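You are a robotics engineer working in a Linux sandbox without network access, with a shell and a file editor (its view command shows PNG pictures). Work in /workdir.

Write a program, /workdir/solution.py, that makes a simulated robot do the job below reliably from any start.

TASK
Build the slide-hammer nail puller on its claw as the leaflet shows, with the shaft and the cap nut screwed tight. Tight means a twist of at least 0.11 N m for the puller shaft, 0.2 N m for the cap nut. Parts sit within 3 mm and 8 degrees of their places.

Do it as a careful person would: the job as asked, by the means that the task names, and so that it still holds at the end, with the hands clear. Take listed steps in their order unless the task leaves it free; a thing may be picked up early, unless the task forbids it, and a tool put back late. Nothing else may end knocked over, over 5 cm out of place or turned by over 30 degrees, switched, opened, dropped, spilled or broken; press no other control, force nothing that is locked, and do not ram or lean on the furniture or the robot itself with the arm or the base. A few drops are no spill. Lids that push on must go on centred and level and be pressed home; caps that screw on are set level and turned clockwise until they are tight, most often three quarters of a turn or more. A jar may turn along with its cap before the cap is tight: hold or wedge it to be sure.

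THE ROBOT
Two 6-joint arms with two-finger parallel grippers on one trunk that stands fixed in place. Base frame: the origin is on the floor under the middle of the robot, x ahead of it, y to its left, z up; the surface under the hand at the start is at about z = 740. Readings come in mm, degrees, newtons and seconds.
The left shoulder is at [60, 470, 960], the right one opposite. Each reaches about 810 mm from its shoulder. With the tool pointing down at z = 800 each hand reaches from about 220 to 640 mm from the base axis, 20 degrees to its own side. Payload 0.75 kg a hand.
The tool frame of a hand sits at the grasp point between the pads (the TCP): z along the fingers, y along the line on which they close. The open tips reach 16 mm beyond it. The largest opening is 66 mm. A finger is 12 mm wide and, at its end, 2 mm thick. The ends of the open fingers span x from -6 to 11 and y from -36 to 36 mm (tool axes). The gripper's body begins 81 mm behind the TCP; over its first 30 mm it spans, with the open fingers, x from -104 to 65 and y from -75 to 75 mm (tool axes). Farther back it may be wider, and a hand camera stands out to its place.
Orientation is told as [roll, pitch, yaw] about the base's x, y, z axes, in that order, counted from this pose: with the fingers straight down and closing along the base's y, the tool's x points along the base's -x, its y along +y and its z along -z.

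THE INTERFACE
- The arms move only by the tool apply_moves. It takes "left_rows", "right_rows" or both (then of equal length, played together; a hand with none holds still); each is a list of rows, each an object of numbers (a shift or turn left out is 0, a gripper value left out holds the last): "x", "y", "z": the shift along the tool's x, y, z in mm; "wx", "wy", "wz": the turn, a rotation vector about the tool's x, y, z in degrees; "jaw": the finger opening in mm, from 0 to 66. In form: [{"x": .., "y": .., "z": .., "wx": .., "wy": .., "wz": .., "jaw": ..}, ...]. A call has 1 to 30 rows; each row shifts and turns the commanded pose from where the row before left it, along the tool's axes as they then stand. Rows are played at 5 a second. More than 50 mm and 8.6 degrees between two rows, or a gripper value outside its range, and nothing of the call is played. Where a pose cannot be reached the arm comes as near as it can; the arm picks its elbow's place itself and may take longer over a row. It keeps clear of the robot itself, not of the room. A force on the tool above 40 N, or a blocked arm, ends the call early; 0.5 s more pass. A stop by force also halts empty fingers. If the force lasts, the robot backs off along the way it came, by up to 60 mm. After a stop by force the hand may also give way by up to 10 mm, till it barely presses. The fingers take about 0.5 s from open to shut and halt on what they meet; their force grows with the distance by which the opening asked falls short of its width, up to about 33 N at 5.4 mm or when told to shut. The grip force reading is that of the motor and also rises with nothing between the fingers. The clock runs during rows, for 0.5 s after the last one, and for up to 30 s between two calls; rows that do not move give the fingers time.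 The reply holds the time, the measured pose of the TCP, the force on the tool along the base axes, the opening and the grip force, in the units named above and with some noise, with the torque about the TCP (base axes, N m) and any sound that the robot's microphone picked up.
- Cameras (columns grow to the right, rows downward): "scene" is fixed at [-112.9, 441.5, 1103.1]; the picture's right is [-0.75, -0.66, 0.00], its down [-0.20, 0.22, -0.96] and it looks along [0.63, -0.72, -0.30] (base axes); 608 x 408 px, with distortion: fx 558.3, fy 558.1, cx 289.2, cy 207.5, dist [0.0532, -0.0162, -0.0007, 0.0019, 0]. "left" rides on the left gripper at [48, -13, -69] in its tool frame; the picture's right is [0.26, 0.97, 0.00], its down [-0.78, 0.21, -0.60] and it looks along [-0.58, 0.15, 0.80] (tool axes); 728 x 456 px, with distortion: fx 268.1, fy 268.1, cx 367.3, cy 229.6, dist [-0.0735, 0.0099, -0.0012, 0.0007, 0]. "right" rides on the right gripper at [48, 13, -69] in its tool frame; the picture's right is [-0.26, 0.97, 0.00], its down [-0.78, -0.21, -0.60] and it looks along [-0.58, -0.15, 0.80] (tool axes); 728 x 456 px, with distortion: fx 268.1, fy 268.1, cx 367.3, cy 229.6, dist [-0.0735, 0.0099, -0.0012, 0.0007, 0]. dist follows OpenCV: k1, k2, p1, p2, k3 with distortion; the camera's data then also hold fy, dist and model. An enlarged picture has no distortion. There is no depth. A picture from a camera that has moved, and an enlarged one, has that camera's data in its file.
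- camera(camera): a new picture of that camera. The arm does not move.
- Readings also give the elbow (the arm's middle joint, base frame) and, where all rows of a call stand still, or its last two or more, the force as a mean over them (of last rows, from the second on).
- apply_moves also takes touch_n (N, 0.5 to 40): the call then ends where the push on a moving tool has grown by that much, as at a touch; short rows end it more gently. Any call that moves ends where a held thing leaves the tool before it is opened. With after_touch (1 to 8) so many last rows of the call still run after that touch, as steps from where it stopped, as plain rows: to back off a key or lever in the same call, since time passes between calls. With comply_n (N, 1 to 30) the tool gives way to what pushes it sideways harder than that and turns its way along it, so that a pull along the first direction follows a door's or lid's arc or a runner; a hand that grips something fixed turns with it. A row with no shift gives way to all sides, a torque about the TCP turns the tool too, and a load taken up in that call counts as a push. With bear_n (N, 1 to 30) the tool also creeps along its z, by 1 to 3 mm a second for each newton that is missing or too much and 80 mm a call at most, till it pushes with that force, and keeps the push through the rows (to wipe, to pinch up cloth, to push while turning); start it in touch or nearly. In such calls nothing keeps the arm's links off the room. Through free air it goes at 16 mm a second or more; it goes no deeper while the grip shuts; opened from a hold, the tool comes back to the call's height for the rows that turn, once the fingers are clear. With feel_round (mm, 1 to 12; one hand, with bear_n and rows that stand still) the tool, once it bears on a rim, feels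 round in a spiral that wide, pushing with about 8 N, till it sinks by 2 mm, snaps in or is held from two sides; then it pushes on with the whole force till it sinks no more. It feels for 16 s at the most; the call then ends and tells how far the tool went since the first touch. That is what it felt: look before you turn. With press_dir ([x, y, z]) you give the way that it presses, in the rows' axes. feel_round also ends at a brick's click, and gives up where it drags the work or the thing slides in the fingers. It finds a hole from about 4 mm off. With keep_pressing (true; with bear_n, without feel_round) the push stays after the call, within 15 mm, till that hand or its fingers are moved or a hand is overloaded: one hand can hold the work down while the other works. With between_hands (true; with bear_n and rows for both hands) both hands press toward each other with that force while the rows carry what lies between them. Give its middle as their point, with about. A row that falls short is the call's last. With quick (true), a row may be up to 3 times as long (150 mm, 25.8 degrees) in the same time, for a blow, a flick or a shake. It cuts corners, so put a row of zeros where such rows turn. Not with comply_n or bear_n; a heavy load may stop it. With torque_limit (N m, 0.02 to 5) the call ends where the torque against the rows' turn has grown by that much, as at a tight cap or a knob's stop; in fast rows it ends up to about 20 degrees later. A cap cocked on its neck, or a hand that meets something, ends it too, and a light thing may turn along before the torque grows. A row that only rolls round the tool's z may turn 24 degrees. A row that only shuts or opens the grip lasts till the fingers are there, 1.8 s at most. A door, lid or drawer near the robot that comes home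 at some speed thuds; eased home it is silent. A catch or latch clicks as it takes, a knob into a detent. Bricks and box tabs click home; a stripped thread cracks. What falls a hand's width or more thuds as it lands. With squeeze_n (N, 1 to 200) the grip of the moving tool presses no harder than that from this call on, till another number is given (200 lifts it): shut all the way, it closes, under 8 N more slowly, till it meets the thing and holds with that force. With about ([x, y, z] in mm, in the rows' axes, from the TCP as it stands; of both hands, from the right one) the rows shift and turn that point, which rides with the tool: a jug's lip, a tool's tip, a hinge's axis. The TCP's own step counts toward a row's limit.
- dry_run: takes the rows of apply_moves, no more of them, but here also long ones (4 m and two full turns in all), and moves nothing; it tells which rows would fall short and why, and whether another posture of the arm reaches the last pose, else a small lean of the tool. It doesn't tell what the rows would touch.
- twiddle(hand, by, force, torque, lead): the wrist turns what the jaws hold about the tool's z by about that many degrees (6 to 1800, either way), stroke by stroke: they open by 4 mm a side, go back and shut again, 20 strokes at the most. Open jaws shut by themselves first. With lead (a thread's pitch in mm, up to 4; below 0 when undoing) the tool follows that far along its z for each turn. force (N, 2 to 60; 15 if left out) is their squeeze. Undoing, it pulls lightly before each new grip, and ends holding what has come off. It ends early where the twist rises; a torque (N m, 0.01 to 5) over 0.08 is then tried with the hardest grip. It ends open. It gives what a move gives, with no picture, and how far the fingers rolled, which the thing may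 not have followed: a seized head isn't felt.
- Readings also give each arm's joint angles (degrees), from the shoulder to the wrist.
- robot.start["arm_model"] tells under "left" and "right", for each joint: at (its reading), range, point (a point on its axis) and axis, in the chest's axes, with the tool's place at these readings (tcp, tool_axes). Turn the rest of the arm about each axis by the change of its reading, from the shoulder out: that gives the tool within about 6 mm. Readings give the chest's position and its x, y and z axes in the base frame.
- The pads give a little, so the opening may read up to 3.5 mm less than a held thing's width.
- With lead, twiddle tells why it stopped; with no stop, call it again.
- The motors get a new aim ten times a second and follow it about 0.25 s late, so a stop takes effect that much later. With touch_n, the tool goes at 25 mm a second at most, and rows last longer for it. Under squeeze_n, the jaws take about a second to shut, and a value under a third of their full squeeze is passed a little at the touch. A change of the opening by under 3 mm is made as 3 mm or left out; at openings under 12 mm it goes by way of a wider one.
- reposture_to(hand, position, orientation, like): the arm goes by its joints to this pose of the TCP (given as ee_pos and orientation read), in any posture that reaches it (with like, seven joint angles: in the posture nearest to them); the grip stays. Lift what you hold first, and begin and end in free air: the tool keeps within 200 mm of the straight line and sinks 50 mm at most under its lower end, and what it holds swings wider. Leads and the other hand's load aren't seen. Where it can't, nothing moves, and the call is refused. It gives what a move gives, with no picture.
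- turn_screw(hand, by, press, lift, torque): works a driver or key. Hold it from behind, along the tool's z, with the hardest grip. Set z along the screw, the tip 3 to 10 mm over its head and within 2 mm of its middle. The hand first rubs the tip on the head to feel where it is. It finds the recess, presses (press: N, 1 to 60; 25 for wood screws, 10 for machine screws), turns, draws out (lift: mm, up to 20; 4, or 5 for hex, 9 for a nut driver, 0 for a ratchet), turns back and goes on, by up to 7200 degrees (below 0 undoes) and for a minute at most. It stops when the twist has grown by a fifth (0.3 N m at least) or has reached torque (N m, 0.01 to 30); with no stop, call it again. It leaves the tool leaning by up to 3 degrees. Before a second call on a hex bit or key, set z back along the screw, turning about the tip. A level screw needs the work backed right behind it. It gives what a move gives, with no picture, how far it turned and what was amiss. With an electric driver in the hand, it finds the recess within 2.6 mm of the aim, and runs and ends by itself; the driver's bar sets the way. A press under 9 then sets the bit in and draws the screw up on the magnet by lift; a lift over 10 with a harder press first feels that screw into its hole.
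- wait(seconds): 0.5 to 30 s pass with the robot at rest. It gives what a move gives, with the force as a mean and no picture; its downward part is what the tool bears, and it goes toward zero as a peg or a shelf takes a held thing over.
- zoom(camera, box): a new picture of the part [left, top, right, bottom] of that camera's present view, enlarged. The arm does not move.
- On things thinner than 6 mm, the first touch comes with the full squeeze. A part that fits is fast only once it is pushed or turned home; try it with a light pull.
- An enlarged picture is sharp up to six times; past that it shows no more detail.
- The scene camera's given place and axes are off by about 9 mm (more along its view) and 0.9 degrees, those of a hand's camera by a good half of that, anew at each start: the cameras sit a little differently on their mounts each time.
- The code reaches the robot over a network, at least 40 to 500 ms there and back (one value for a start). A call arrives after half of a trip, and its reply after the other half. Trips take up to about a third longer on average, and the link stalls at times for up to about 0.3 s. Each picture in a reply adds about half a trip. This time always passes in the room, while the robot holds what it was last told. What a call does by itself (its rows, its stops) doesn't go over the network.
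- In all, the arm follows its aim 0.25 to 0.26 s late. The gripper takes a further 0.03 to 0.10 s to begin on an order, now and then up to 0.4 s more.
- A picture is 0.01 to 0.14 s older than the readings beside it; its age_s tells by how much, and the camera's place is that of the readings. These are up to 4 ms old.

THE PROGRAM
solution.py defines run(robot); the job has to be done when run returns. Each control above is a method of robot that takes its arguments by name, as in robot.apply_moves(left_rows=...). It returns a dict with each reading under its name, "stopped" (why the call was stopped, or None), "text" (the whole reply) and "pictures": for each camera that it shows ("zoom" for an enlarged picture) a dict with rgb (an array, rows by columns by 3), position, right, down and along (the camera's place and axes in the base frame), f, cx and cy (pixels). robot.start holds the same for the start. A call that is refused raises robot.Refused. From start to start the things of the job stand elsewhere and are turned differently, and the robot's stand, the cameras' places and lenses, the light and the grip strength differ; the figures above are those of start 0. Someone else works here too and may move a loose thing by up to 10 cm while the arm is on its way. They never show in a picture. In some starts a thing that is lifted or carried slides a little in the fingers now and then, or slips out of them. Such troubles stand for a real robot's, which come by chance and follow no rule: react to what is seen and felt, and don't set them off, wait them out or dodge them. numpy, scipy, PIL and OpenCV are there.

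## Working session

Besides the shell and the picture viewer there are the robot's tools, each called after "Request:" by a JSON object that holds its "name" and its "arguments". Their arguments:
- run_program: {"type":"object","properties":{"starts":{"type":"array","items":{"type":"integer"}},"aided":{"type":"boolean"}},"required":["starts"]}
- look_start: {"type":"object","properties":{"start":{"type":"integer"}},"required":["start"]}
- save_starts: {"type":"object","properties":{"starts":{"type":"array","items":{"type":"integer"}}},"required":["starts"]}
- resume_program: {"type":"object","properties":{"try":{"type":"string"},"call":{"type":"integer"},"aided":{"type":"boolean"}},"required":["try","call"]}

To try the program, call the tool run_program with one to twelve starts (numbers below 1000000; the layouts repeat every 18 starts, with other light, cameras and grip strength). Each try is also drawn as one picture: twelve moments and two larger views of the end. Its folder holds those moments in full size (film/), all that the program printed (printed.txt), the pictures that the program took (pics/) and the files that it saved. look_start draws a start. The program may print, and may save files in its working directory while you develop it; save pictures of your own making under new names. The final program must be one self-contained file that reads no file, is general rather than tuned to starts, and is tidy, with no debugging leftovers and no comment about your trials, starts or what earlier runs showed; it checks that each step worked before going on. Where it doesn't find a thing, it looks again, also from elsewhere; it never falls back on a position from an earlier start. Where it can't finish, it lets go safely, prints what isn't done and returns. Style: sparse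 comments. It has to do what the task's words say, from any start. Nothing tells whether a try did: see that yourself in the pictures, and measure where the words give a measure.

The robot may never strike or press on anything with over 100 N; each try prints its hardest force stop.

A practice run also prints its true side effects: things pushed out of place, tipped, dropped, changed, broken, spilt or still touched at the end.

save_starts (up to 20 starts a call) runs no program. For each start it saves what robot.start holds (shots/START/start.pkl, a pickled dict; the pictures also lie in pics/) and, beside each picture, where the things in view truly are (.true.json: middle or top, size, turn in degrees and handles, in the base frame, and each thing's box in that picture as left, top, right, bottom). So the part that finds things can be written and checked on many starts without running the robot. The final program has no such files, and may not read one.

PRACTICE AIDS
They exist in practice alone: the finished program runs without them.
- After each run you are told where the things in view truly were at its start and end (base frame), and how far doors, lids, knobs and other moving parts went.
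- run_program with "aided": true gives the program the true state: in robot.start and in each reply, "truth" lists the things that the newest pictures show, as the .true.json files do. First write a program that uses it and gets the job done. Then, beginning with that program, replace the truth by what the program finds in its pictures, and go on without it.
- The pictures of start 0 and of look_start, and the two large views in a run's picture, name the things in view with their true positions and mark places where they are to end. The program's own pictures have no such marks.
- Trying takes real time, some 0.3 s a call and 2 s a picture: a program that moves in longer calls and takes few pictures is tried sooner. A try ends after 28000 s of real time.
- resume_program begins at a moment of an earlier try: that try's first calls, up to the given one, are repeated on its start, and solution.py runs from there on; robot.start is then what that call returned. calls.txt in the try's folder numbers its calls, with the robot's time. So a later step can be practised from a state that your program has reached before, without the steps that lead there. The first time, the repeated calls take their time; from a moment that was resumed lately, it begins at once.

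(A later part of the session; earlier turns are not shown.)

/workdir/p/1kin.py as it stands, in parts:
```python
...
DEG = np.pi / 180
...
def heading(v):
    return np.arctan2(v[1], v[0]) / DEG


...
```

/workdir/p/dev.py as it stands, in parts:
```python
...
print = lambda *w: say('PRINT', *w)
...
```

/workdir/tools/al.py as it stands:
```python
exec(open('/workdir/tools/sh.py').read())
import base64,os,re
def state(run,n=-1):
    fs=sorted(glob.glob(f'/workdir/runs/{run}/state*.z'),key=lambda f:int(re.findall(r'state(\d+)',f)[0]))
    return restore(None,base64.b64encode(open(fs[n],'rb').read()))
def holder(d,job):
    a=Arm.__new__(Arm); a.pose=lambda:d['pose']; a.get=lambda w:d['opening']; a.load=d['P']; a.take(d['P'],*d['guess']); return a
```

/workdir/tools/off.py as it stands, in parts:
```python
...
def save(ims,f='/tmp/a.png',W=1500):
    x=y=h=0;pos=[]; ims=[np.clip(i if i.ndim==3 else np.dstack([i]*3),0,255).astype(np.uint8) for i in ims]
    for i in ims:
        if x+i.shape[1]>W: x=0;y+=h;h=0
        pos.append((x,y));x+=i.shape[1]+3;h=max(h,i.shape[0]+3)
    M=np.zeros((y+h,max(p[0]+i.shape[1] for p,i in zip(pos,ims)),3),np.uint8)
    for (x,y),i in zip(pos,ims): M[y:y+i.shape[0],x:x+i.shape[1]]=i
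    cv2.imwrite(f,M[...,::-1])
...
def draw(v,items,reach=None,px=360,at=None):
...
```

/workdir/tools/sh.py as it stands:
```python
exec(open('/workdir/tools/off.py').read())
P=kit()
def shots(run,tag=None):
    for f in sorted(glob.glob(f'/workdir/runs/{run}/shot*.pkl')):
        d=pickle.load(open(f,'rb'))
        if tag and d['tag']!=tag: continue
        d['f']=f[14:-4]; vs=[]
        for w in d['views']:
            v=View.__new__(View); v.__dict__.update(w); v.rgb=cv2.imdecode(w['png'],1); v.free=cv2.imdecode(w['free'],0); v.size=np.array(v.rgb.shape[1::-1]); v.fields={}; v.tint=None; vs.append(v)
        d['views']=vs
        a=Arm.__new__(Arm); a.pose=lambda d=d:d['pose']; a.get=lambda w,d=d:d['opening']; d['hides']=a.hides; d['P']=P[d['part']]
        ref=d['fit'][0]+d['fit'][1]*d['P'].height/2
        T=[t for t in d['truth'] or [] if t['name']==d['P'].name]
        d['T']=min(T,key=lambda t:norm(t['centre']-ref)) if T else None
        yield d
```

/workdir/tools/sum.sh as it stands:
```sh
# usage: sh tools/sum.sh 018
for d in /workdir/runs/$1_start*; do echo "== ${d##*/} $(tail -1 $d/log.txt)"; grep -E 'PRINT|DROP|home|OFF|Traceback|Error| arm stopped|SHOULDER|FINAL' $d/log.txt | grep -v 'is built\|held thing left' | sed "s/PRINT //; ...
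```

```bash
cd /workdir; sh tools/sum.sh 028 230 14
```

```text
== 028_start100 1507 END
392 puller shaft is not down in its place.
1432 home [ 0.2 -4.6 -0. ]
1465 home [ 0.1 -3.1 -0. ]
1501 home [ 0. -1.3 -0. ]
== 028_start101 1473 END
751 brass ferrule is no longer where it was.
1437 home [0. 1.4 0. ]
1467 home [-0. -1.2 -0. ]
== 028_start102 1195 END
1189 home [-0. -0.3 -0. ]
== 028_start103 1582 END
434 puller shaft does not get tight.
1577 home [-0. -0.7 -0. ]
== 028_start104 1453 END
1447 home [ 0. -0.4 -0. ]
== 028_start105 1990 END
833 left arm stopped stopped in row 6 left hand): the arm was blocked; the commanded pose is now the measured one [630.9 85. 829.6]
833 OFF left [ 16.3 24.9 -2.9 -35.9 -0.9 53.1] [-43.6 36.4 46.8 -1.6 47.6 4.3] ["left joints allow a turn about the tools z of" chest position chest axes]
836 left arm stopped stopped in row 10 left hand): the arm was blocked; the commanded pose is now the measured one [630.8 87.8 827.9]
836 OFF left [ 16.1 24.6 -2.6 -33.5 -1. 48.3] [-43.6 36.4 46.8 -1.6 47.6 4.3] ["left joints allow a turn about the tools z of" chest position chest axes]
840 left arm stopped stopped in row 13 left hand): the arm was blocked; the commanded pose is now the measured one [630.3 88.1 828.1]
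840 OFF left [ 15.6 24.3 -2.8 -31. -1. 44.3] [-43.6 36.4 46.8 -1.6 47.6 4.3] ["left joints allow a turn about the tools z of" chest position chest axes]
844 left arm stopped stopped in row 19 left hand): the arm was blocked; the commanded pose is now the measured one [628.8 87.8 827.9]
844 OFF left [ 15.1 24.2 -3.2 -28.3 -0.5 40. ] [-43.6 36.4 46.8 -1.6 47.6 4.3] ["left joints allow a turn about the tools z of" chest position chest axes]
844 left arm does not get to its place.
1948 home [-0. -1.7 -0. ]
1966 left arm stopped stopped in row 1 left hand): the force on the tool passed its limit at 40 N the readings are from after the [551.5 7.7 848.1]
1984 home [-0. -0.6 -0. ]
== 028_start106 1932 END
216 puller shaft does not go on.
716 puller shaft does not get tight.
943 SHOULDER 0
953 SHOULDER 1
1895 home [ 0. -1.2 -0. ]
1927 home [ 0. -0.7 -0. ]
== 028_start107 1663 END
1657 home [-0. -0.2 -0. ]
== 028_start108 1311 END
1306 home [ 0. -0.6 -0. ]
== 028_start109 1305 END
1300 home [-0. -0.1 -0. ]
```

```bash
cd /workdir; for s in 100 101 102 103 104 105 106 107 108 109; do echo "== $s $(grep -c 'stroke.*cap nut' runs/028_start$s/log.txt) $(grep 'reach cap' runs/028_start$s/log.txt | cut -d' ' -f5-9 | tr '\n' ';') $(grep 'sighted cap' runs/028_start$s/log.txt | cut -d' ' -f5- | tr '\n' ';')"; grep 'stroke.*cap nut' runs/028_start$s/log.txt | tail -4 | sed 's/  */ /g; s/cap nut [a-z]* F.*\] o/ o/; s/\] \[[^]]*\] \[/] [/; s/stroke//' | cut -c1-200; done
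```

```text
== 100 18 right 1 48 109.01 -25.99; 0.7 0.47 -0.79;
1376  [6, 4, 6, 3, -2, 6, 2, 5, 4, 4] [ 0.4 3.9 -1.4]  o 27.0 []
1393  [12, 10, 18, 19, 20, 43, 19, 22, 3, 7] [ 5. -0.3 0.5]  o 24.0 []
1406  [14, 30, 15, 8] [ 1.4 6.1 -0. ]  o 24.0 []
1416  [17, 28, 17, 7] [1.4 6.1 0.2]  o 24.0 []
== 101 21 right 1 48 108.87 -26.13; 0.71 0.54 0.33;
1398  [21, 6] [-2.2 2.4 -1.1]  o 24.6 []
1404  [15, 15] [-2.5 2.9 0.3]  o 24.2 []
1414  [13, 7, 12, 15] [-0.6 2.1 0.1]  o 24.2 []
1421  [16, 8] [-2.3 2.8 0.5]  o 24.1 []
== 102 18 right 1 48 108.52 -26.48; 0.76 0.5 -0.4;
1144  [11, 1, 0, 1, 1, 6, 1, 3, 1, 3] [ 4.7 -2.6 -1.2]  o 26.2 []
1158  [18, 9, 13, 15, 0, 14, 2] [ 5.3 -1.1 -0.1]  o 24.2 []
1166  [39, 3, 12] [ 1.9 1.9 -1.1]  o 24.2 []
1174  [27, 7, 13] [ 1.8 1.9 -0. ]  o 24.5 []
== 103 20 right 1 48 108.28 -26.72; 0.67 0.48 0.47;
1535  [9, 13] [-3. 4.8 1.2]  o 24.1 []
1543  [2, 15] [-2.5 4.4 0.1]  o 24.6 []
1551  [7, 0, 23] [-1.9 5.3 1.3]  o 23.8 []
1560  [7, 3, 18] [-1.7 5.1 1.1]  o 23.8 []
== 104 18 right 1 48 113.91 -26.09; 0.74 0.43 0.78;
1392  [3, 3, 5, 5, -2, 3, 1, 10, 13, 15] [ 1.7 -1.5 -0.5]  o 26.4 []
1404  [21, 29, 32, 21] [0.6 2.5 0.7]  o 24.0 []
1416  [21, 31, 26, 15] [0.6 1.9 1. ]  o 24.0 []
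1426  [24, 15] [-1.1 3.3 1.2]  o 24.0 []
== 105 35 left -1 90 6.52 -98.48; 0.66 0.32 0.42;
1893  [11] [0.4 0. 0.7]  o 24.4 []
1907  [9, 7, 5, 9, 11, 15, 20, 22] [-0.7 -0.9 -1.3]  o 25.4 []
1917  [20] [1.7 0.2 0.1]  o 24.1 []
1924  [32, 13] [-0.3 -0.1 -0.5]  o 24.4 []
== 106 35 right -1 90 113.22 -26.78; 0.64 0.36 0.69;
1856  [13] [-2. 0.6 -0.4]  o 24.6 []
1861  [14] [-2.2 1.5 -0.4]  o 24.4 []
1866  [11, 16] [-1.8 0.9 -1.5]  o 24.4 []
1871  [28] [-2.5 1.9 -0.4]  o 24.6 []
== 107 18 right 1 48 104.45 -30.55; 0.7 0.56 0.42;
1595  [3, -2, -1, 1, -2, 4, -1, -2, 0, 3] [ 4.5 -1. -1. ]  o 26.2 []
1615  [9, 9, 4, 3, -4, 17, 19, 9, 11] [ 6.1 -3.3 -1.6]  o 23.9 []
1628  [30, 6, 11] [3.4 3.6 0.5]  o 23.9 []
1638  [34, 0, 4] [ 3. 3.2 -0.1]  o 23.9 []
== 108 18 right 1 48 103.91 -31.09; 0.71 0.46 -0.67;
1260  [5, 3, -2, 2, 0, 0, -1, 4, 0, 5] [ 0.6 -3.7 0.7]  o 25.4 []
1276  [8, 6, 12, 8, 16, 27, 0, 23, 18] [ 3.5 -4.9 0.4]  o 23.9 []
1285  [19, 0] [-2.2 2.8 0.3]  o 24.2 []
1291  [24, 11] [-2.2 2.7 1. ]  o 24.2 []
== 109 19 right 1 48 108.87 -26.13; 0.76 0.52 -0.21;
1255  [-1, 4, 12, 10, 11, 7, 18, 21, 5] [ 4.1 -4. 0.7]  o 24.5 []
1266  [1, 25, 23] [-0.9 4.2 0.7]  o 23.6 []
1273  [4, 2] [-1.6 3.8 0.3]  o 24.5 []
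1281  [3, 21, 24] [-1.1 4.4 -0.1]  o 23.6 []
```

```bash
cd /workdir; grep -v ' way ' runs/028_start105/log.txt | awk '($1>=770 && $1<=900) || $1>=1924' | sed 's/  */ /g' | cut -c1-250; awk '$1>=1955' runs/028_start105/log.txt | grep ' way ' | cut -c1-200; ls runs/028_start105/film; grep -n ' 8[23][0-9]\.' runs/028_start105/calls.txt | cut -c1-200 | head -20
```

```text
 [ 0.9 0.3 -0. -2.2 0.2 0.3 0.1 1.5 0.2 -0.2 0. 0.1 7.2 -1.8 -2.4 -0.2 -0.5 0. ] 
 [-0.3 0.3 0.2 1.9 -1.7 -2.7 -0.1 -1.5 -0.2 0.1 -0.2 -0. -0.1 3.4 -5.5 -0.5 0.2 -0.3]
803 down [-0.2 0.8 0.3] rubber buffer right F [-8.3 -5.5 5.6] T [-0.03, 0.03, -0.01] o 24.8 []
808 seated 14 rubber buffer share 0.56 moved None lean [ 0. 0.5 -0. ]
808 sighted rubber buffer 0.56 0.2 -0.03
808 STATE 437 sliding weight
817 confirm 15 sliding weight share 0.65 moved [ 1.7 -0.5 -0.5] lean [-0. 0. -0.]
829 picked sliding weight left F [ 9.3 -4.1 0.9] T [0.09, 0.09, -0.04] o 36.8 []
831 mount sliding weight left 288.0 [ 0. 0. 11. 11. 26.] 1 26.7
833 left arm stopped stopped in row 6 (left hand): the arm was blocked; the commanded pose is now the measured one [630.9 85. 829.6]
833 OFF left [ 16.3 24.9 -2.9 -35.9 -0.9 53.1] [-43.6 36.4 46.8 -1.6 47.6 4.3] ["left joints allow a turn about the tool's z of", 'chest position', 'chest axes']
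836 left arm stopped stopped in row 10 (left hand): the arm was blocked; the commanded pose is now the measured one [630.8 87.8 827.9]
836 OFF left [ 16.1 24.6 -2.6 -33.5 -1. 48.3] [-43.6 36.4 46.8 -1.6 47.6 4.3] ["left joints allow a turn about the tool's z of", 'chest position', 'chest axes']
840 left arm stopped stopped in row 13 (left hand): the arm was blocked; the commanded pose is now the measured one [630.3 88.1 828.1]
840 OFF left [ 15.6 24.3 -2.8 -31. -1. 44.3] [-43.6 36.4 46.8 -1.6 47.6 4.3] ["left joints allow a turn about the tool's z of", 'chest position', 'chest axes']
844 left arm stopped stopped in row 19 (left hand): the arm was blocked; the commanded pose is now the measured one [628.8 87.8 827.9]
844 OFF left [ 15.1 24.2 -3.2 -28.3 -0.5 40. ] [-43.6 36.4 46.8 -1.6 47.6 4.3] ["left joints allow a turn about the tool's z of", 'chest position', 'chest axes']
844 PRINT Trying again: the left arm does not get to its place.
862 confirm 16 sliding weight share 0.68 moved [-2.7 -1.3 -0.1] lean [ 0. -0. 0.]
872 search 17 sliding weight share 0 moved None lean [0. 0. 0.]
872 spots [('sliding', [643.0, 92.0], 0.8)]
881 resting [0.6, 0.55, 0.2, 0.15, 0.19, 0.16, 0.13, 0.1, 0.21, 0.17, 0.22, 0.18, 0.2, 0.15]
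881 resting 18 sliding weight share 0.63 moved None lean [-0. 0. -0.]
892 confirm 19 sliding weight share 0.73 moved [ 0.2 -0.7 0.1] lean [ 0. 0. -0.]
1924 stroke [32, 13] [ 0.7 0.2 -0.3] [-0.3 -0.1 -0.5] cap nut left F [ 6.1 -8.2 -2.2] T [-0.13, -0.03, 0.16] o 24.4 []
1930 seated 55 cap nut share 0.66 moved [-0.4 1.6 0.4] lean [-0. -0. 0.]
1930 sighted cap nut 0.66 0.32 0.42
1933 flip left [-60.1 35.7 84. -2.2 12. -16.9] [ 409.8 -101.4 943.9]
1948 seated 56 sliding weight share 0.58 moved [ 0.8 1.6 -0.2] lean [-0. 0. -0.]
1948 sighted sliding weight 0.58 0.07 -0.15
1948 home [-0. -1.7 -0. ]
1960 push [ 0.3 -0.3 0. ] [-13. 12.4 1.5]
1961 push [ 0.5 -0.4 -0. ] [-13.2 14.4 2.4]
1962 push [ 0.3 -0.6 -0.3] [-16.6 14.9 1.7]
1963 push [ 0.9 -1.3 -0.4] [-24.1 24.8 4.3]
1964 push [ 1.2 -1.6 -0.5] [-24.8 25. 4.9]
1966 left arm stopped stopped in row 1 (left hand): the force on the tool passed its limit at 40 N (the readings are from after the [551.5 7.7 848.1]
1966 push [ 1.2 -0.9 -0.4] [-12.7 13.6 2.9]
1967 push [ 1.2 -0.8 -0.3] [-18.2 15. 0.9]
1968 push [ 1.2 -0.8 -0.2] [-19.8 18.5 1. ]
1984 seated 57 sliding weight share 0.63 moved [ 0.8 -1.1 0. ] lean [-0. -0. -0.]
1984 sighted sliding weight 0.63 0.05 0.01
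1984 home [-0. -0.6 -0. ]
1984 PRINT The nail puller is built, with the shaft and the cap nut tight.
1990 END
1955   way 47.5 [ -2.8   6.1 -15.5] [0. 0. 0.] [-2.6  2.   1.7] 58.0
1956   way 44.1 [ 0.4  4.8 -8.6] [ 2.  -4.3  9.3] [-8.6  8.   0.6] 58.0
1957   way 40.8 [ 1.3  4.5 -5.3] [ 1.6 -7.7 14.5] [-9.3  9.8  0.3] 58.0
00_0s.png
01_60s.png
02_132s.png
03_216s.png
04_309s.png
05_478s.png
06_660s.png
07_963s.png
08_1125s.png
09_1388s.png
10_1622s.png
11_1990s.png
442:442 821.3 s apply_moves
443:443 822.8 s apply_moves
444:444 824.0 s apply_moves
445:445 825.2 s apply_moves
446:446 826.5 s apply_moves
447:447 827.9 s apply_moves
448:448 829.3 s apply_moves
449:449 831.8 s apply_moves
450:450 833.9 s apply_moves
451:451 836.6 s apply_moves
```

```bash
cd /workdir; for s in 103 106; do echo == $s; grep -v ' way ' runs/028_start$s/log.txt | awk '/STATE.*puller/{f=1} /STATE.*anvil/{f=0} f' | sed 's/  */ /g; s/puller shaft [a-z]* F.*\] o/ o/' | cut -c1-170 | grep -v 'flip\|post'; done
```

```text
== 103
176 STATE 71 puller shaft
181 confirm 2 puller shaft share 0.5 moved [-1.3 -1.7 0. ] lean [ 0.4 -0. 0. ]
192 picked  o 11.3 []
194 mount puller shaft right 32.0 [ 0. 0. 15.] -1 35.7
225 align 3 puller shaft share 0.59 moved [0.3 1.2 0.7] lean [-0.2 0. 0. ]
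233 slid [ 0.6 1.7 -0.6] 0.67
233 threaded [0.6 0.5 5.3]  o 11.3 []
246 started  o 10.7 []
258 reach puller shaft right -1 65 113.24 -26.76 [ -4.4 -3.3 -10.4]
268 friction [-2. -1. -1. 1. 4. 4.]
283 stroke [11, 4, 0, 2, 9, 2] [ 0.8 -0.4 -0.5] [-0.9 0.2 -1. ]  o 11.0 []
299 stroke [6, 5, 3, 2, 2, 7] [ 0.2 -0.2 0.1] [-0.8 -0.1 -0.8]  o 11.3 []
315 stroke [6, 7, 3, 5, 3, 2] [ 0.1 -0.1 -0.7] [-0.9 -0. -1.4]  o 11.3 []
330 stroke [5, 3, 0, 9, 1, 4] [-0.4 -0.7 0.2] [-1.3 0.2 -0.5]  o 11.3 []
341 stroke [11, 11] [ 0.2 -0.2 0.7] [-0.5 -0.8 0.2]  o 11.3 []
355 reach puller shaft right 1 50 23.24 -51.76 [ -4.4 -4.5 -10.6]
372 friction [ 2. 2. 2. 2. 5. 5. 5. 4. 4. 9. 11. 13. 12. 12. 12.]
391 stroke [2, 8, 2, -1, 0, -1, -4, 0, 6, 5, 1, -2, -1, -2, 0] [0.7 0.7 1.7] [0.5 0.1 1.2]  o 16.8 []
412 stroke [0, 12, 2, 1, 0, 3, -1, 5, 1, 6, -10, 1, 3, 0, 2] [-0.2 0.7 0.5] [0.3 0.4 0.4]  o 16.8 []
428 stroke [4, -1, 1, 4, 1, -1, 2, 0, 6, 3] [ 1. -0. 0.6] [ 0.7 -0.8 0.3]  o 16.8 []
434 seated 4 puller shaft share 0.62 moved [-3.2 0.6 0.5] lean [-0. -0. -0.]
434 sighted puller shaft 0.62 0.28 2.25
434 PRINT Trying again: the puller shaft does not get tight.
450 seated 5 puller shaft share 0.47 moved [-1.5 -0.3 1.7] lean [-0. 0. -0.]
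450 sighted puller shaft 0.47 0.23 1.68
461 reach puller shaft right -1 65 113.33 -26.67 [-4.3 -3.7 -9.6]
471 friction [2. 1. 2. 3. 6. 7.]
485 stroke [6, 1, -1, 2, 0, 0] [ 1.1 -0.4 -0.2] [-0.5 0.3 -0.8]  o 11.3 []
502 stroke [3, 1, 0, 1, 1, 0] [ 0.2 -0.1 1.2] [-0.2 -0.1 0.6]  o 11.3 []
518 stroke [10, 6, 1, 0, 5, 0] [ 0.3 -0.3 -0.7] [-0.3 -0.1 -1.2]  o 11.3 []
533 stroke [7, 6, 0, 1, 14, 12] [ 0.1 -0.3 -0.5] [-1.7 0.5 -1.3]  o 11.3 []
550 reach puller shaft right 1 50 23.33 -51.67 [ -4.4 -4.1 -10.7]
567 friction [ 4. 4. 4. 6. 6. 7. 6. 6. 6. 10. 11. 11. 11. 10. 12.]
579 stroke [-9, -4, 10, 14, 17, 14, 33, 31] [ 0.3 -0.3 0.1] [2. 0.1 0.4]  o 17.7 []
585 seated 6 puller shaft share 0.61 moved [ 4.5 -0.3 -1.3] lean [ 0. 0. -0.]
585 sighted puller shaft 0.61 0.24 -1.29
== 106
85 STATE 48 puller shaft
119 confirm 0 puller shaft share 0.47 moved [-1.2 -2.8 0. ] lean [ 0.1 -0. 0. ]
129 picked  o 11.3 []
131 mount puller shaft right 48.0 [ -0. -0. -15.] -1 35.6
161 align 1 puller shaft share 0.57 moved [ 2.1 -0. -1. ] lean [-0.2 0.2 -0. ]
170 align 2 puller shaft share 0.52 moved [-0.7 -4.1 -2.1] lean [ 0.8 0.1 -0. ]
175 align 3 puller shaft share 0.58 moved [-0.3 1.5 0.6] lean [ 0.3 -0.9 0. ]
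182 slid [-1.8 0.2 0.7] 0.5
182 threaded [ 2.7 1.2 11.7]  o 11.3 []
189 align 4 puller shaft share 0.63 moved [ 2. -4.3 -0.8] lean [ 0.4 0.3 -0. ]
195 align 5 puller shaft share 0.59 moved [-0.5 1.7 0.5] lean [ 0.1 -0.4 0. ]
201 slid [-3. 1. 0.2] 0.5
201 threaded [ 1.7 1.5 12. ]  o 11.3 []
208 align 6 puller shaft share 0.56 moved [-4.6 4.2 -0.1] lean [ 1.3 -1.6 -0. ]
213 align 7 puller shaft share 0.65 moved [-0.9 3. 0.6] lean [ 0.8 -2.1 -0. ]
216 PRINT Trying again: the puller shaft does not go on.
248 confirm 8 puller shaft share 0.43 moved [-0.5 0. 0. ] lean [4.4 0.2 0. ]
258 search 9 puller shaft share 0 moved None lean [-4.4 57.1 57.3]
258 lying [(0.21, [371.0, -165.0, 760.0], 99), (0.23, [338.0, 58.0, 760.0], -82), (0.07, [257.0, -55.0, 760.0], 92), (0.11, [257.0, 117.0, 760.0], -90), (0.06, [393.0, -1
270 search 10 puller shaft share 0 moved None lean [-4.4 57.1 57.3]
270 lying [(0.14, [367.0, -168.0, 760.0], 97), (0.13, [347.0, 9.0, 760.0], -82), (0.14, [361.0, -135.0, 760.0], 94), (0.13, [347.0, 12.0, 760.0], -82), (0.06, [278.0, -16
288 search 11 puller shaft share 0 moved None lean [-4.4 57.1 57.3]
288 lying [(0.19, [368.0, -96.0, 760.0], 103), (0.24, [338.0, 52.0, 760.0], -80), (0.18, [371.0, -114.0, 760.0], 103), (0.24, [338.0, 51.0, 760.0], -80), (0.11, [382.0, -
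307 search 12 puller shaft share 0 moved None lean [-4.4 57.1 57.3]
307 lying []
326 search 13 puller shaft share 0 moved None lean [-4.4 57.1 57.3]
326 lying []
344 search 14 puller shaft share 0 moved None lean [-4.4 57.1 57.3]
344 lying []
361 search 15 puller shaft share 0 moved None lean [-4.4 57.1 57.3]
361 lying [(0.09, [230.0, 429.0, 760.0], 88), (0.01, [246.0, 740.0, 760.0], -89), (0.1, [229.0, 400.0, 760.0], 88), (0.08, [256.0, 597.0, 760.0], -100), (0.09, [234.0, 34
373 search 16 puller shaft share 0 moved None lean [-4.4 57.1 57.3]
373 lying []
393 search 17 puller shaft share 0 moved None lean [-4.4 57.1 57.3]
393 lying [(0.11, [259.0, 442.0, 760.0], 90), (0.09, [257.0, 645.0, 760.0], -89), (0.11, [258.0, 442.0, 760.0], 90), (0.09, [255.0, 663.0, 760.0], -88), (0.11, [256.0, 44
411 search 18 puller shaft share 0 moved None lean [-4.4 57.1 57.3]
411 lying [(0.25, [355.0, -111.0, 760.0], 96), (0.3, [339.0, 62.0, 760.0], -86), (0.1, [340.0, -150.0, 748.0], 91), (0.16, [331.0, 73.0, 748.0], -87)]
411 lying 19 puller shaft share 0.49 moved [0. 0. 0.] lean [0. 0. 0.]
424 confirm 20 puller shaft share 0.44 moved [ 0.3 -4.8 0. ] lean [-0.2 -0. 0. ]
433 picked  o 11.3 []
435 mount puller shaft right 48.0 [ -0. -0. -15.] -1 34.7
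464 align 21 puller shaft share 0.54 moved [ 1.9 -0.9 -4.8] lean [-0.7 0.2 0. ]
473 align 22 puller shaft share 0.51 moved [-0.5 -3.7 -1.9] lean [ 0.5 0.4 -0. ]
479 align 23 puller shaft share 0.56 moved [ 1.6 -1.8 0.9] lean [-0. -0.4 0. ]
486 slid [-1.6 -0.7 -0.1] 0.49
486 threaded [ 2.2 1.8 11.5]  o 11.3 []
492 align 24 puller shaft share 0.58 moved [ 0.7 -2.3 -0.5] lean [ 1. 0.2 -0. ]
498 align 25 puller shaft share 0.57 moved [-0.5 0.9 0.5] lean [-0.1 -0.3 0. ]
505 slid [-3. 2.6 0.7] 0.57
505 threaded [ 2.1 2.5 11.6]  o 11.3 []
513 align 26 puller shaft share 0.59 moved [-3. 3.4 -0.4] lean [ 0.8 -1.4 -0. ]
519 align 27 puller shaft share 0.65 moved [-1.1 2.9 0.3] lean [ 0.4 -1.5 0. ]
526 slid [-2.3 -2.5 -0.9] 0.46
526 threaded [ 2.8 -1. 4.2]  o 10.8 []
539 started  o 9.9 []
550 reach puller shaft right -1 65 113.02 -26.98 [ -4.5 -3.5 -11.6]
559 friction [9. 7. 6. 4. 5. 4.]
572 stroke [-3, -1, -4, 2, 6, 7] [ 0.6 -0.7 0.2] [-2.7 3.6 -1.1]  o 11.3 []
587 stroke [0, -2, -4, 4, 2, 9] [ 0. 0.1 -0.9] [-2.4 2.7 -2.3]  o 11.3 []
602 stroke [-3, -4, -2, 3, 3, 4] [ 0.4 -0.8 0. ] [-3.1 3. -1.1]  o 11.3 []
616 stroke [-2, 0, -8, 4, 12, 15] [ 0. -0.5 0.1] [-2.8 2.7 -1.6]  o 11.3 []
641 reach puller shaft left -1 64 -24.31 -89.31 [ -5.3 4.1 -13.4]
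653 friction [-0. 4. -0. -0. -0. -1. -0. 3. 4. 3. 2. 2. 2.]
668 stroke [1, 2, 3, -2, 2, 4, 7, 3, 2, 8, 8, 5, 3] [1.8 0.5 0.2] [-0.4 -0.4 0.1]  o 16.8 []
686 stroke [4, -5, 2, 3, 2, 4, 3, 4, 0, 6, 6, 6, 6] [ 0.9 1.5 -0.3] [-0.5 -0.5 -0.4]  o 16.8 []
703 stroke [4, 2, 2, 2, -2, 4, 3, 1, 3, 7, 2, 8, 3] [1.5 0.9 0.2] [-0.3 -0.1 0.3]  o 16.8 []
711 stroke [6, 0] [ 1. 1.3 -0.3] [ 1.2 0.8 -0.4]  o 16.8 []
716 seated 28 puller shaft share 0.66 moved [ 1.3 -0.8 -0.7] lean [ 0. -0. -0.]
716 sighted puller shaft 0.66 0.27 1.16
716 PRINT Trying again: the puller shaft does not get tight.
738 seated 29 puller shaft share 0.49 moved [-2.1 1.4 3.1] lean [ 0. 0. -0.]
738 sighted puller shaft 0.49 0.23 3.08
747 reach puller shaft right -1 65 113.25 -26.75 [ -3.2 -3.7 -12. ]
757 friction [6. 6. 1. 1. 3. 4.]
770 stroke [0, 1, 3, 7, 4, 8] [ 0.4 0. -0.3] [-0.6 0.9 -1.2]  o 11.3 []
786 stroke [2, 2, 0, 7, 3, 2] [ 0.8 -0.4 -0.7] [-0.4 1. -2. ]  o 11.3 []
800 stroke [7, 1, 0, 5, 6, 5] [ 0.4 -0. 0. ] [-0.8 0.9 -0.8]  o 11.3 []
815 stroke [0, 1, 3, 7, 4, 11] [ 0.1 -0.4 -0.3] [-1. 0.6 -1.1]  o 11.3 []
826 stroke [3, 12, 9] [ 0.1 -0.3 0.1] [-1.2 -1.3 -1.1]  o 11.3 []
848 reach puller shaft left -1 64 -24.37 -89.37 [ -5.1 3.8 -12.6]
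860 friction [-0. 4. 4. 4. 3. 2. 3. 6. 6. 5. 5. 5. 6.]
876 stroke [24, 20, 29, 14, 11, 16, 14, 3, 2, 1, 15, 28, 32] [-0. 1.4 -0.3] [1.9 1. 0.2]  o 17.5 []
882 seated 30 puller shaft share 0.55 moved [ 0.6 2. -1.3] lean [-0. -0. -0.]
882 sighted puller shaft 0.55 0.35 -0.67
```

```bash
cd /workdir; cat > /tmp/r.py <<'E'
exec(open('/workdir/tools/al.py').read())
ims=[]
for d in shots('028_start106','align'):
    if d['f'][-2:] in ('01','02','03','04','06','07'):
        o,a,s=d['fit']; print(d['f'],o,a/DEG,[ (v.p.round(),round(heading(o-v.p))) for v in d['views']])
        for v in d['views']: ims.append(draw(v,[(d['P'].profile,o,a),(d['P'].profile,*d['guess'])],50,370,o+a*20))
save(ims)
E
python /tmp/r.py; awk '$1>=140 && $1<=216' runs/028_start106/log.txt | cut -c1-150 | sed 's/  */ /g'; grep -h 'push\| home' runs/028_start10[016]/log.txt | sed 's/  */ /g'
```

```text
028_start106/shot01 [510.  -51.3 788.5] [ 1.6  1.5 57.3] [(array([323., 103., 827.]), -39), (array([545., 158., 899.]), -100)]
028_start106/shot02 [507.2 -53.9 791.6] [ 1.9  1.2 57.2] [(array([386., 157., 825.]), -60), (array([386., 157., 825.]), -60)]
028_start106/shot03 [506.7 -48.4 792.3] [ 1.7  0.3 57.3] [(array([385., 157., 825.]), -59), (array([385., 157., 825.]), -59)]
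028_start106/shot04 [509.6 -54.5 791.5] [ 1.5  1.7 57.3] [(array([385., 157., 826.]), -59), (array([385., 157., 826.]), -59)]
028_start106/shot06 [504.5 -48.9 792.2] [ 2.6 -0.4 57.2] [(array([422., 173., 825.]), -70), (array([422., 173., 825.]), -70)]
028_start106/shot07 [508.1 -50.3 791.5] [ 1.9 -0.9 57.3] [(array([423., 172., 825.]), -69), (array([423., 172., 825.]), -69)]
147 way 29.0 [ -6.4 -4. -14.8] [0. 0. 0.] [0. 1.4 0.5] 11.3
148 way 25.5 [-2.1 -0.5 -7.6] [ 5.7 3.6 11.9] [-3. -2.4 -0.5] 11.3
149 way 22.0 [-0. -0.6 -2.9] [ 7. 4. 15.7] [-3.7 -3.5 0.5] 11.3
161 align 1 puller shaft share 0.57 moved [ 2.1 -0. -1. ] lean [-0.2 0.2 -0. ]
161 post 0.56 [-0.1 1.1 0.4] [-0.1 1.1 12.4]
163 way 44.0 [ 2.3 -2.1 -2.5] [ 7. 4.3 17.1] [-0.5 -1. -5.5] 11.3
164 way 29.0 [2.6 0.1 1.5] [ 7. 4.3 17.1] [-1.1 1.6 0.8] 11.3
165 way 25.5 [-1.2 0.7 0.5] [ 4.7 4.3 15.9] [0.2 1.5 0.2] 11.3
166 way 22.0 [ 0.1 -0.3 1. ] [ 5.4 3.8 15.7] [0. 1.9 0.1] 11.3
170 align 2 puller shaft share 0.52 moved [-0.7 -4.1 -2.1] lean [ 0.8 0.1 -0. ]
170 post 0.56 [0.1 0.2 0.1] [ 0.1 0.2 12.1]
172 way 44.0 [ 0.4 -2.3 -4.2] [ 5.4 4. 15.2] [-0.4 -0.7 -4.8] 11.3
173 way 29.0 [ 0.6 0.1 -0.3] [ 5.4 4. 15.2] [-0.2 1.6 -0.5] 11.3
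174 way 25.5 [-0. 0. 1.8] [ 4.9 3.9 15.5] [-0.9 0.2 0. ] 11.3
175 way 22.0 [-1.1 0.5 -0.7] [ 4.9 3.9 14.6] [0.3 2. 0.1] 11.3
175 align 3 puller shaft share 0.58 moved [-0.3 1.5 0.6] lean [ 0.3 -0.9 0. ]
175 post 0.56 [-0. 0.5 -0.1] [-0. 0.5 11.9]
178 way 18.5 [-0.7 -0.2 -0.4] [ 5.6 3.6 14.9] [-1.4 -1.3 0.1] 11.3
179 way 15.0 [-1.1 -0.8 -1.7] [ 6. 3.7 15. ] [-5. -3. 0.1] 11.3
179 way 12.4 [-0.4 -0.1 -1. ] [ 6.7 4.1 15.6] [-4.6 -2.8 -0.1] 11.3
180 way 9.8 [0.3 0.8 1.4] [ 6.9 4.2 15.6] [-4.4 -4.1 1.6] 11.3
181 way 7.2 [1.4 1.7 3.9] [ 6.7 3.8 15.6] [-3.9 -2.5 2.3] 11.3
182 way 4.6 [2.7 1.2 6.4] [ 6. 3. 15.6] [0.6 1.3 2.9] 11.3
182 slid [-1.8 0.2 0.7] 0.5
182 threaded [ 2.7 1.2 11.7] puller shaft right F [0.6 1.3 2.9] T [-0.04, 0.03, -0.03] o 11.3 []
184 way 24.3 [ 1.1 -3.2 -2.9] [ 6. 3. 15.6] [ 1.6 1.7 -5.3] 11.3
185 way 44.0 [ 0.5 -3.9 -4.1] [ 6. 3. 15.6] [ 0.6 -0.5 -4.7] 11.3
187 way 29.0 [ 0.9 -1.3 0.6] [ 6. 3. 15.6] [0.7 1.7 0.6] 11.3
188 way 25.5 [-0.8 0.4 -0.3] [ 5.2 4.1 15.1] [-0.1 1.1 0. ] 11.3
189 way 22.0 [-0.3 0. 0. ] [ 5.6 3.9 15.3] [0.9 1.3 0. ] 11.3
189 align 4 puller shaft share 0.63 moved [ 2. -4.3 -0.8] lean [ 0.4 0.3 -0. ]
189 post 0.55 [ 1.1 -1.5 -0.5] [ 1.1 -1.5 11.5]
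191 way 44.0 [ 1.4 -3.3 -4.6] [ 5.8 3.9 15.2] [ 0.8 -0.7 -5. ] 11.3
193 way 29.0 [ 1. -0.3 1.1] [ 5.8 3.9 15.2] [0.3 1.3 0.5] 11.3
194 way 25.5 [-0.6 0.3 -0.7] [ 5. 4.1 14.4] [0.1 1.1 0.6] 11.3
195 way 22.0 [-1.4 1.1 -0.3] [ 5.3 4. 14.8] [0.6 2. 0.5] 11.3
195 align 5 puller shaft share 0.59 moved [-0.5 1.7 0.5] lean [ 0.1 -0.4 0. ]
195 post 0.53 [ 1. -1.6 -0.5] [ 1. -1.6 11.5]
197 way 18.5 [-0.1 -0.1 -0. ] [ 6.1 3.3 14.9] [0.7 1.4 0.8] 11.3
198 way 15.0 [0. 0.1 0.9] [ 6.2 3.4 15. ] [ 0.8 1.1 -0.8] 11.3
199 way 12.4 [ 0.3 -0.9 -0.4] [ 6.2 3.3 14.7] [-1.4 0.2 0.1] 11.3
200 way 9.8 [ 0.4 -0.4 2.1] [ 6. 3.8 14.7] [-4.2 -3.5 2.4] 11.3
201 way 7.2 [1.7 1.5 4.6] [ 5.8 4. 14.7] [-5.3 -2.9 2.5] 11.3
201 slid [-3. 1. 0.2] 0.5
201 threaded [ 1.7 1.5 12. ] puller shaft right F [-5.3 -2.9 2.5] T [-0.17, 0.11, -0.02] o 11.3 []
203 way 44.0 [ 0.1 -2.2 -5.1] [ 5.8 4. 14.7] [-0.8 0.2 -5.4] 11.3
204 way 29.0 [ 1.1 -0.3 -0.3] [ 5.8 4. 14.7] [0.4 2. 0. ] 11.3
205 way 25.5 [-0.5 0.9 -0.1] [ 4.9 4.2 14.9] [-0.4 1.8 -0.8] 11.3
206 way 22.0 [ 0.1 -0.8 0.5] [ 5.2 3.7 15. ] [ 0.4 0.6 -0.4] 11.3
208 align 6 puller shaft share 0.56 moved [-4.6 4.2 -0.1] lean [ 1.3 -1.6 -0. ]
208 post 0.57 [ 1.1 -2.5 -0.4] [ 1.1 -2.5 11.6]
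210 way 44.0 [-0.5 -3. -4.4] [ 5.1 4.2 14.8] [-0.4 -0.2 -4.6] 11.3
211 way 29.0 [ 0.2 0.6 -0.2] [ 5.1 4.2 14.8] [0.2 1.5 1.8] 11.3
212 way 25.5 [-0.2 0.1 1.2] [ 5. 3.7 14.9] [-0.1 1.7 0.1] 11.3
213 way 22.0 [-0.1 -0.1 -1. ] [ 5.1 3.6 14.3] [-0.3 2.3 -0.1] 11.3
213 align 7 puller shaft share 0.65 moved [-0.9 3. 0.6] lean [ 0.8 -2.1 -0. ]
213 post 0.56 [ 1.4 -2.8 -0.2] [ 1.4 -2.8 11.8]
216 way 44.0 [-0.2 -2.6 -5. ] [ 5.2 3.6 14.8] [-0.2 0.1 -5.2] 11.3
216 PRINT Trying again: the puller shaft does not go on.
1432 home [ 0.2 -4.6 -0. ]
1442 push [-0.5 -0.1 -0.1] [ 0.2 4.8 -3.3]
1443 push [-1.1 -0.1 -0.2] [ 1.8 5.7 -4.6]
1443 push [-1.1 -0.3 -0.2] [ 1. 5.4 -5.4]
1444 push [-1.3 -0.6 -0.1] [ 2.5 7.3 -4.7]
1445 push [-1.4 -1.4 -0. ] [ 3.8 8.4 -5.9]
1446 push [-1.4 -1.7 0. ] [ 4.8 10.2 -6.5]
1446 push [-1.8 -1.9 0.1] [ 5.5 10.7 -7.3]
1447 push [-2.1 -2.4 0.1] [ 6. 12.4 -9.6]
1448 push [-2.6 -3. 0. ] [ 7.6 13.8 -10. ]
1449 push [-2.8 -3.5 0.1] [ 8.3 14.3 -11.2]
1450 push [-2.9 -3.8 0.1] [ 10. 16.5 -11.7]
1465 home [ 0.1 -3.1 -0. ]
1479 push [-0.4 -0.2 -0.1] [ 1.1 5.5 -4.9]
1480 push [-0.7 -0.4 0.1] [ 2.6 7.6 -5. ]
1480 push [-0.8 -0.6 0.1] [ 4. 8.1 -7. ]
1481 push [-0.9 -0.9 0.2] [ 4.5 9.1 -7. ]
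1482 push [-2. -2. 0.1] [ 4.9 10. -5.9]
1483 push [-2.2 -2.2 0.1] [ 4.2 10.5 -6.9]
1484 push [-2.8 -2.4 -0. ] [ 5.5 11.2 -8.5]
1484 push [-3. -2.8 0. ] [ 6.5 12.3 -9. ]
1485 push [-2.9 -3.6 0.3] [ 8.6 14.9 -11.2]
1486 push [-3.1 -4. 0.3] [ 9.3 14.7 -10.5]
1501 home [ 0. -1.3 -0. ]
1437 home [0. 1.4 0. ]
1448 push [ 0.2 0.1 -0. ] [ -9.1 -10. 1.3]
1449 push [0.6 0.5 0.1] [-11.9 -11.6 4. ]
1450 push [0.8 0.8 0. ] [-12.9 -13.4 5.2]
1451 push [1. 1. 0.] [-12.9 -13.9 3.4]
1452 push [1.6 1.4 0. ] [-16.2 -16. 7.5]
1453 push [1.7 1.6 0. ] [-15.2 -16.9 6.2]
1453 push [2. 1.9 0. ] [-18.6 -19.8 7.6]
1467 home [-0. -1.2 -0. ]
1895 home [ 0. -1.2 -0. ]
1905 push [-0. 0.2 -0.1] [-4.3 -1. -4.5]
1906 push [-0.3 0.1 -0.1] [-1.1 2.4 -3.7]
1907 push [-0.4 0.1 -0.1] [-0.1 2.9 -4.5]
1908 push [-0.7 -0.1 -0.1] [ 2.2 6.1 -6.1]
1909 push [-0.9 -0.5 -0. ] [ 4.2 7.1 -6.6]
1909 push [-1.2 -0.6 -0. ] [ 4.5 8.5 -6.7]
1910 push [-1.8 -1.4 0. ] [ 5.8 9.9 -7.4]
1911 push [-2. -1.6 0.1] [ 5.9 9.7 -7.1]
1927 home [ 0. -0.7 -0. ]
```

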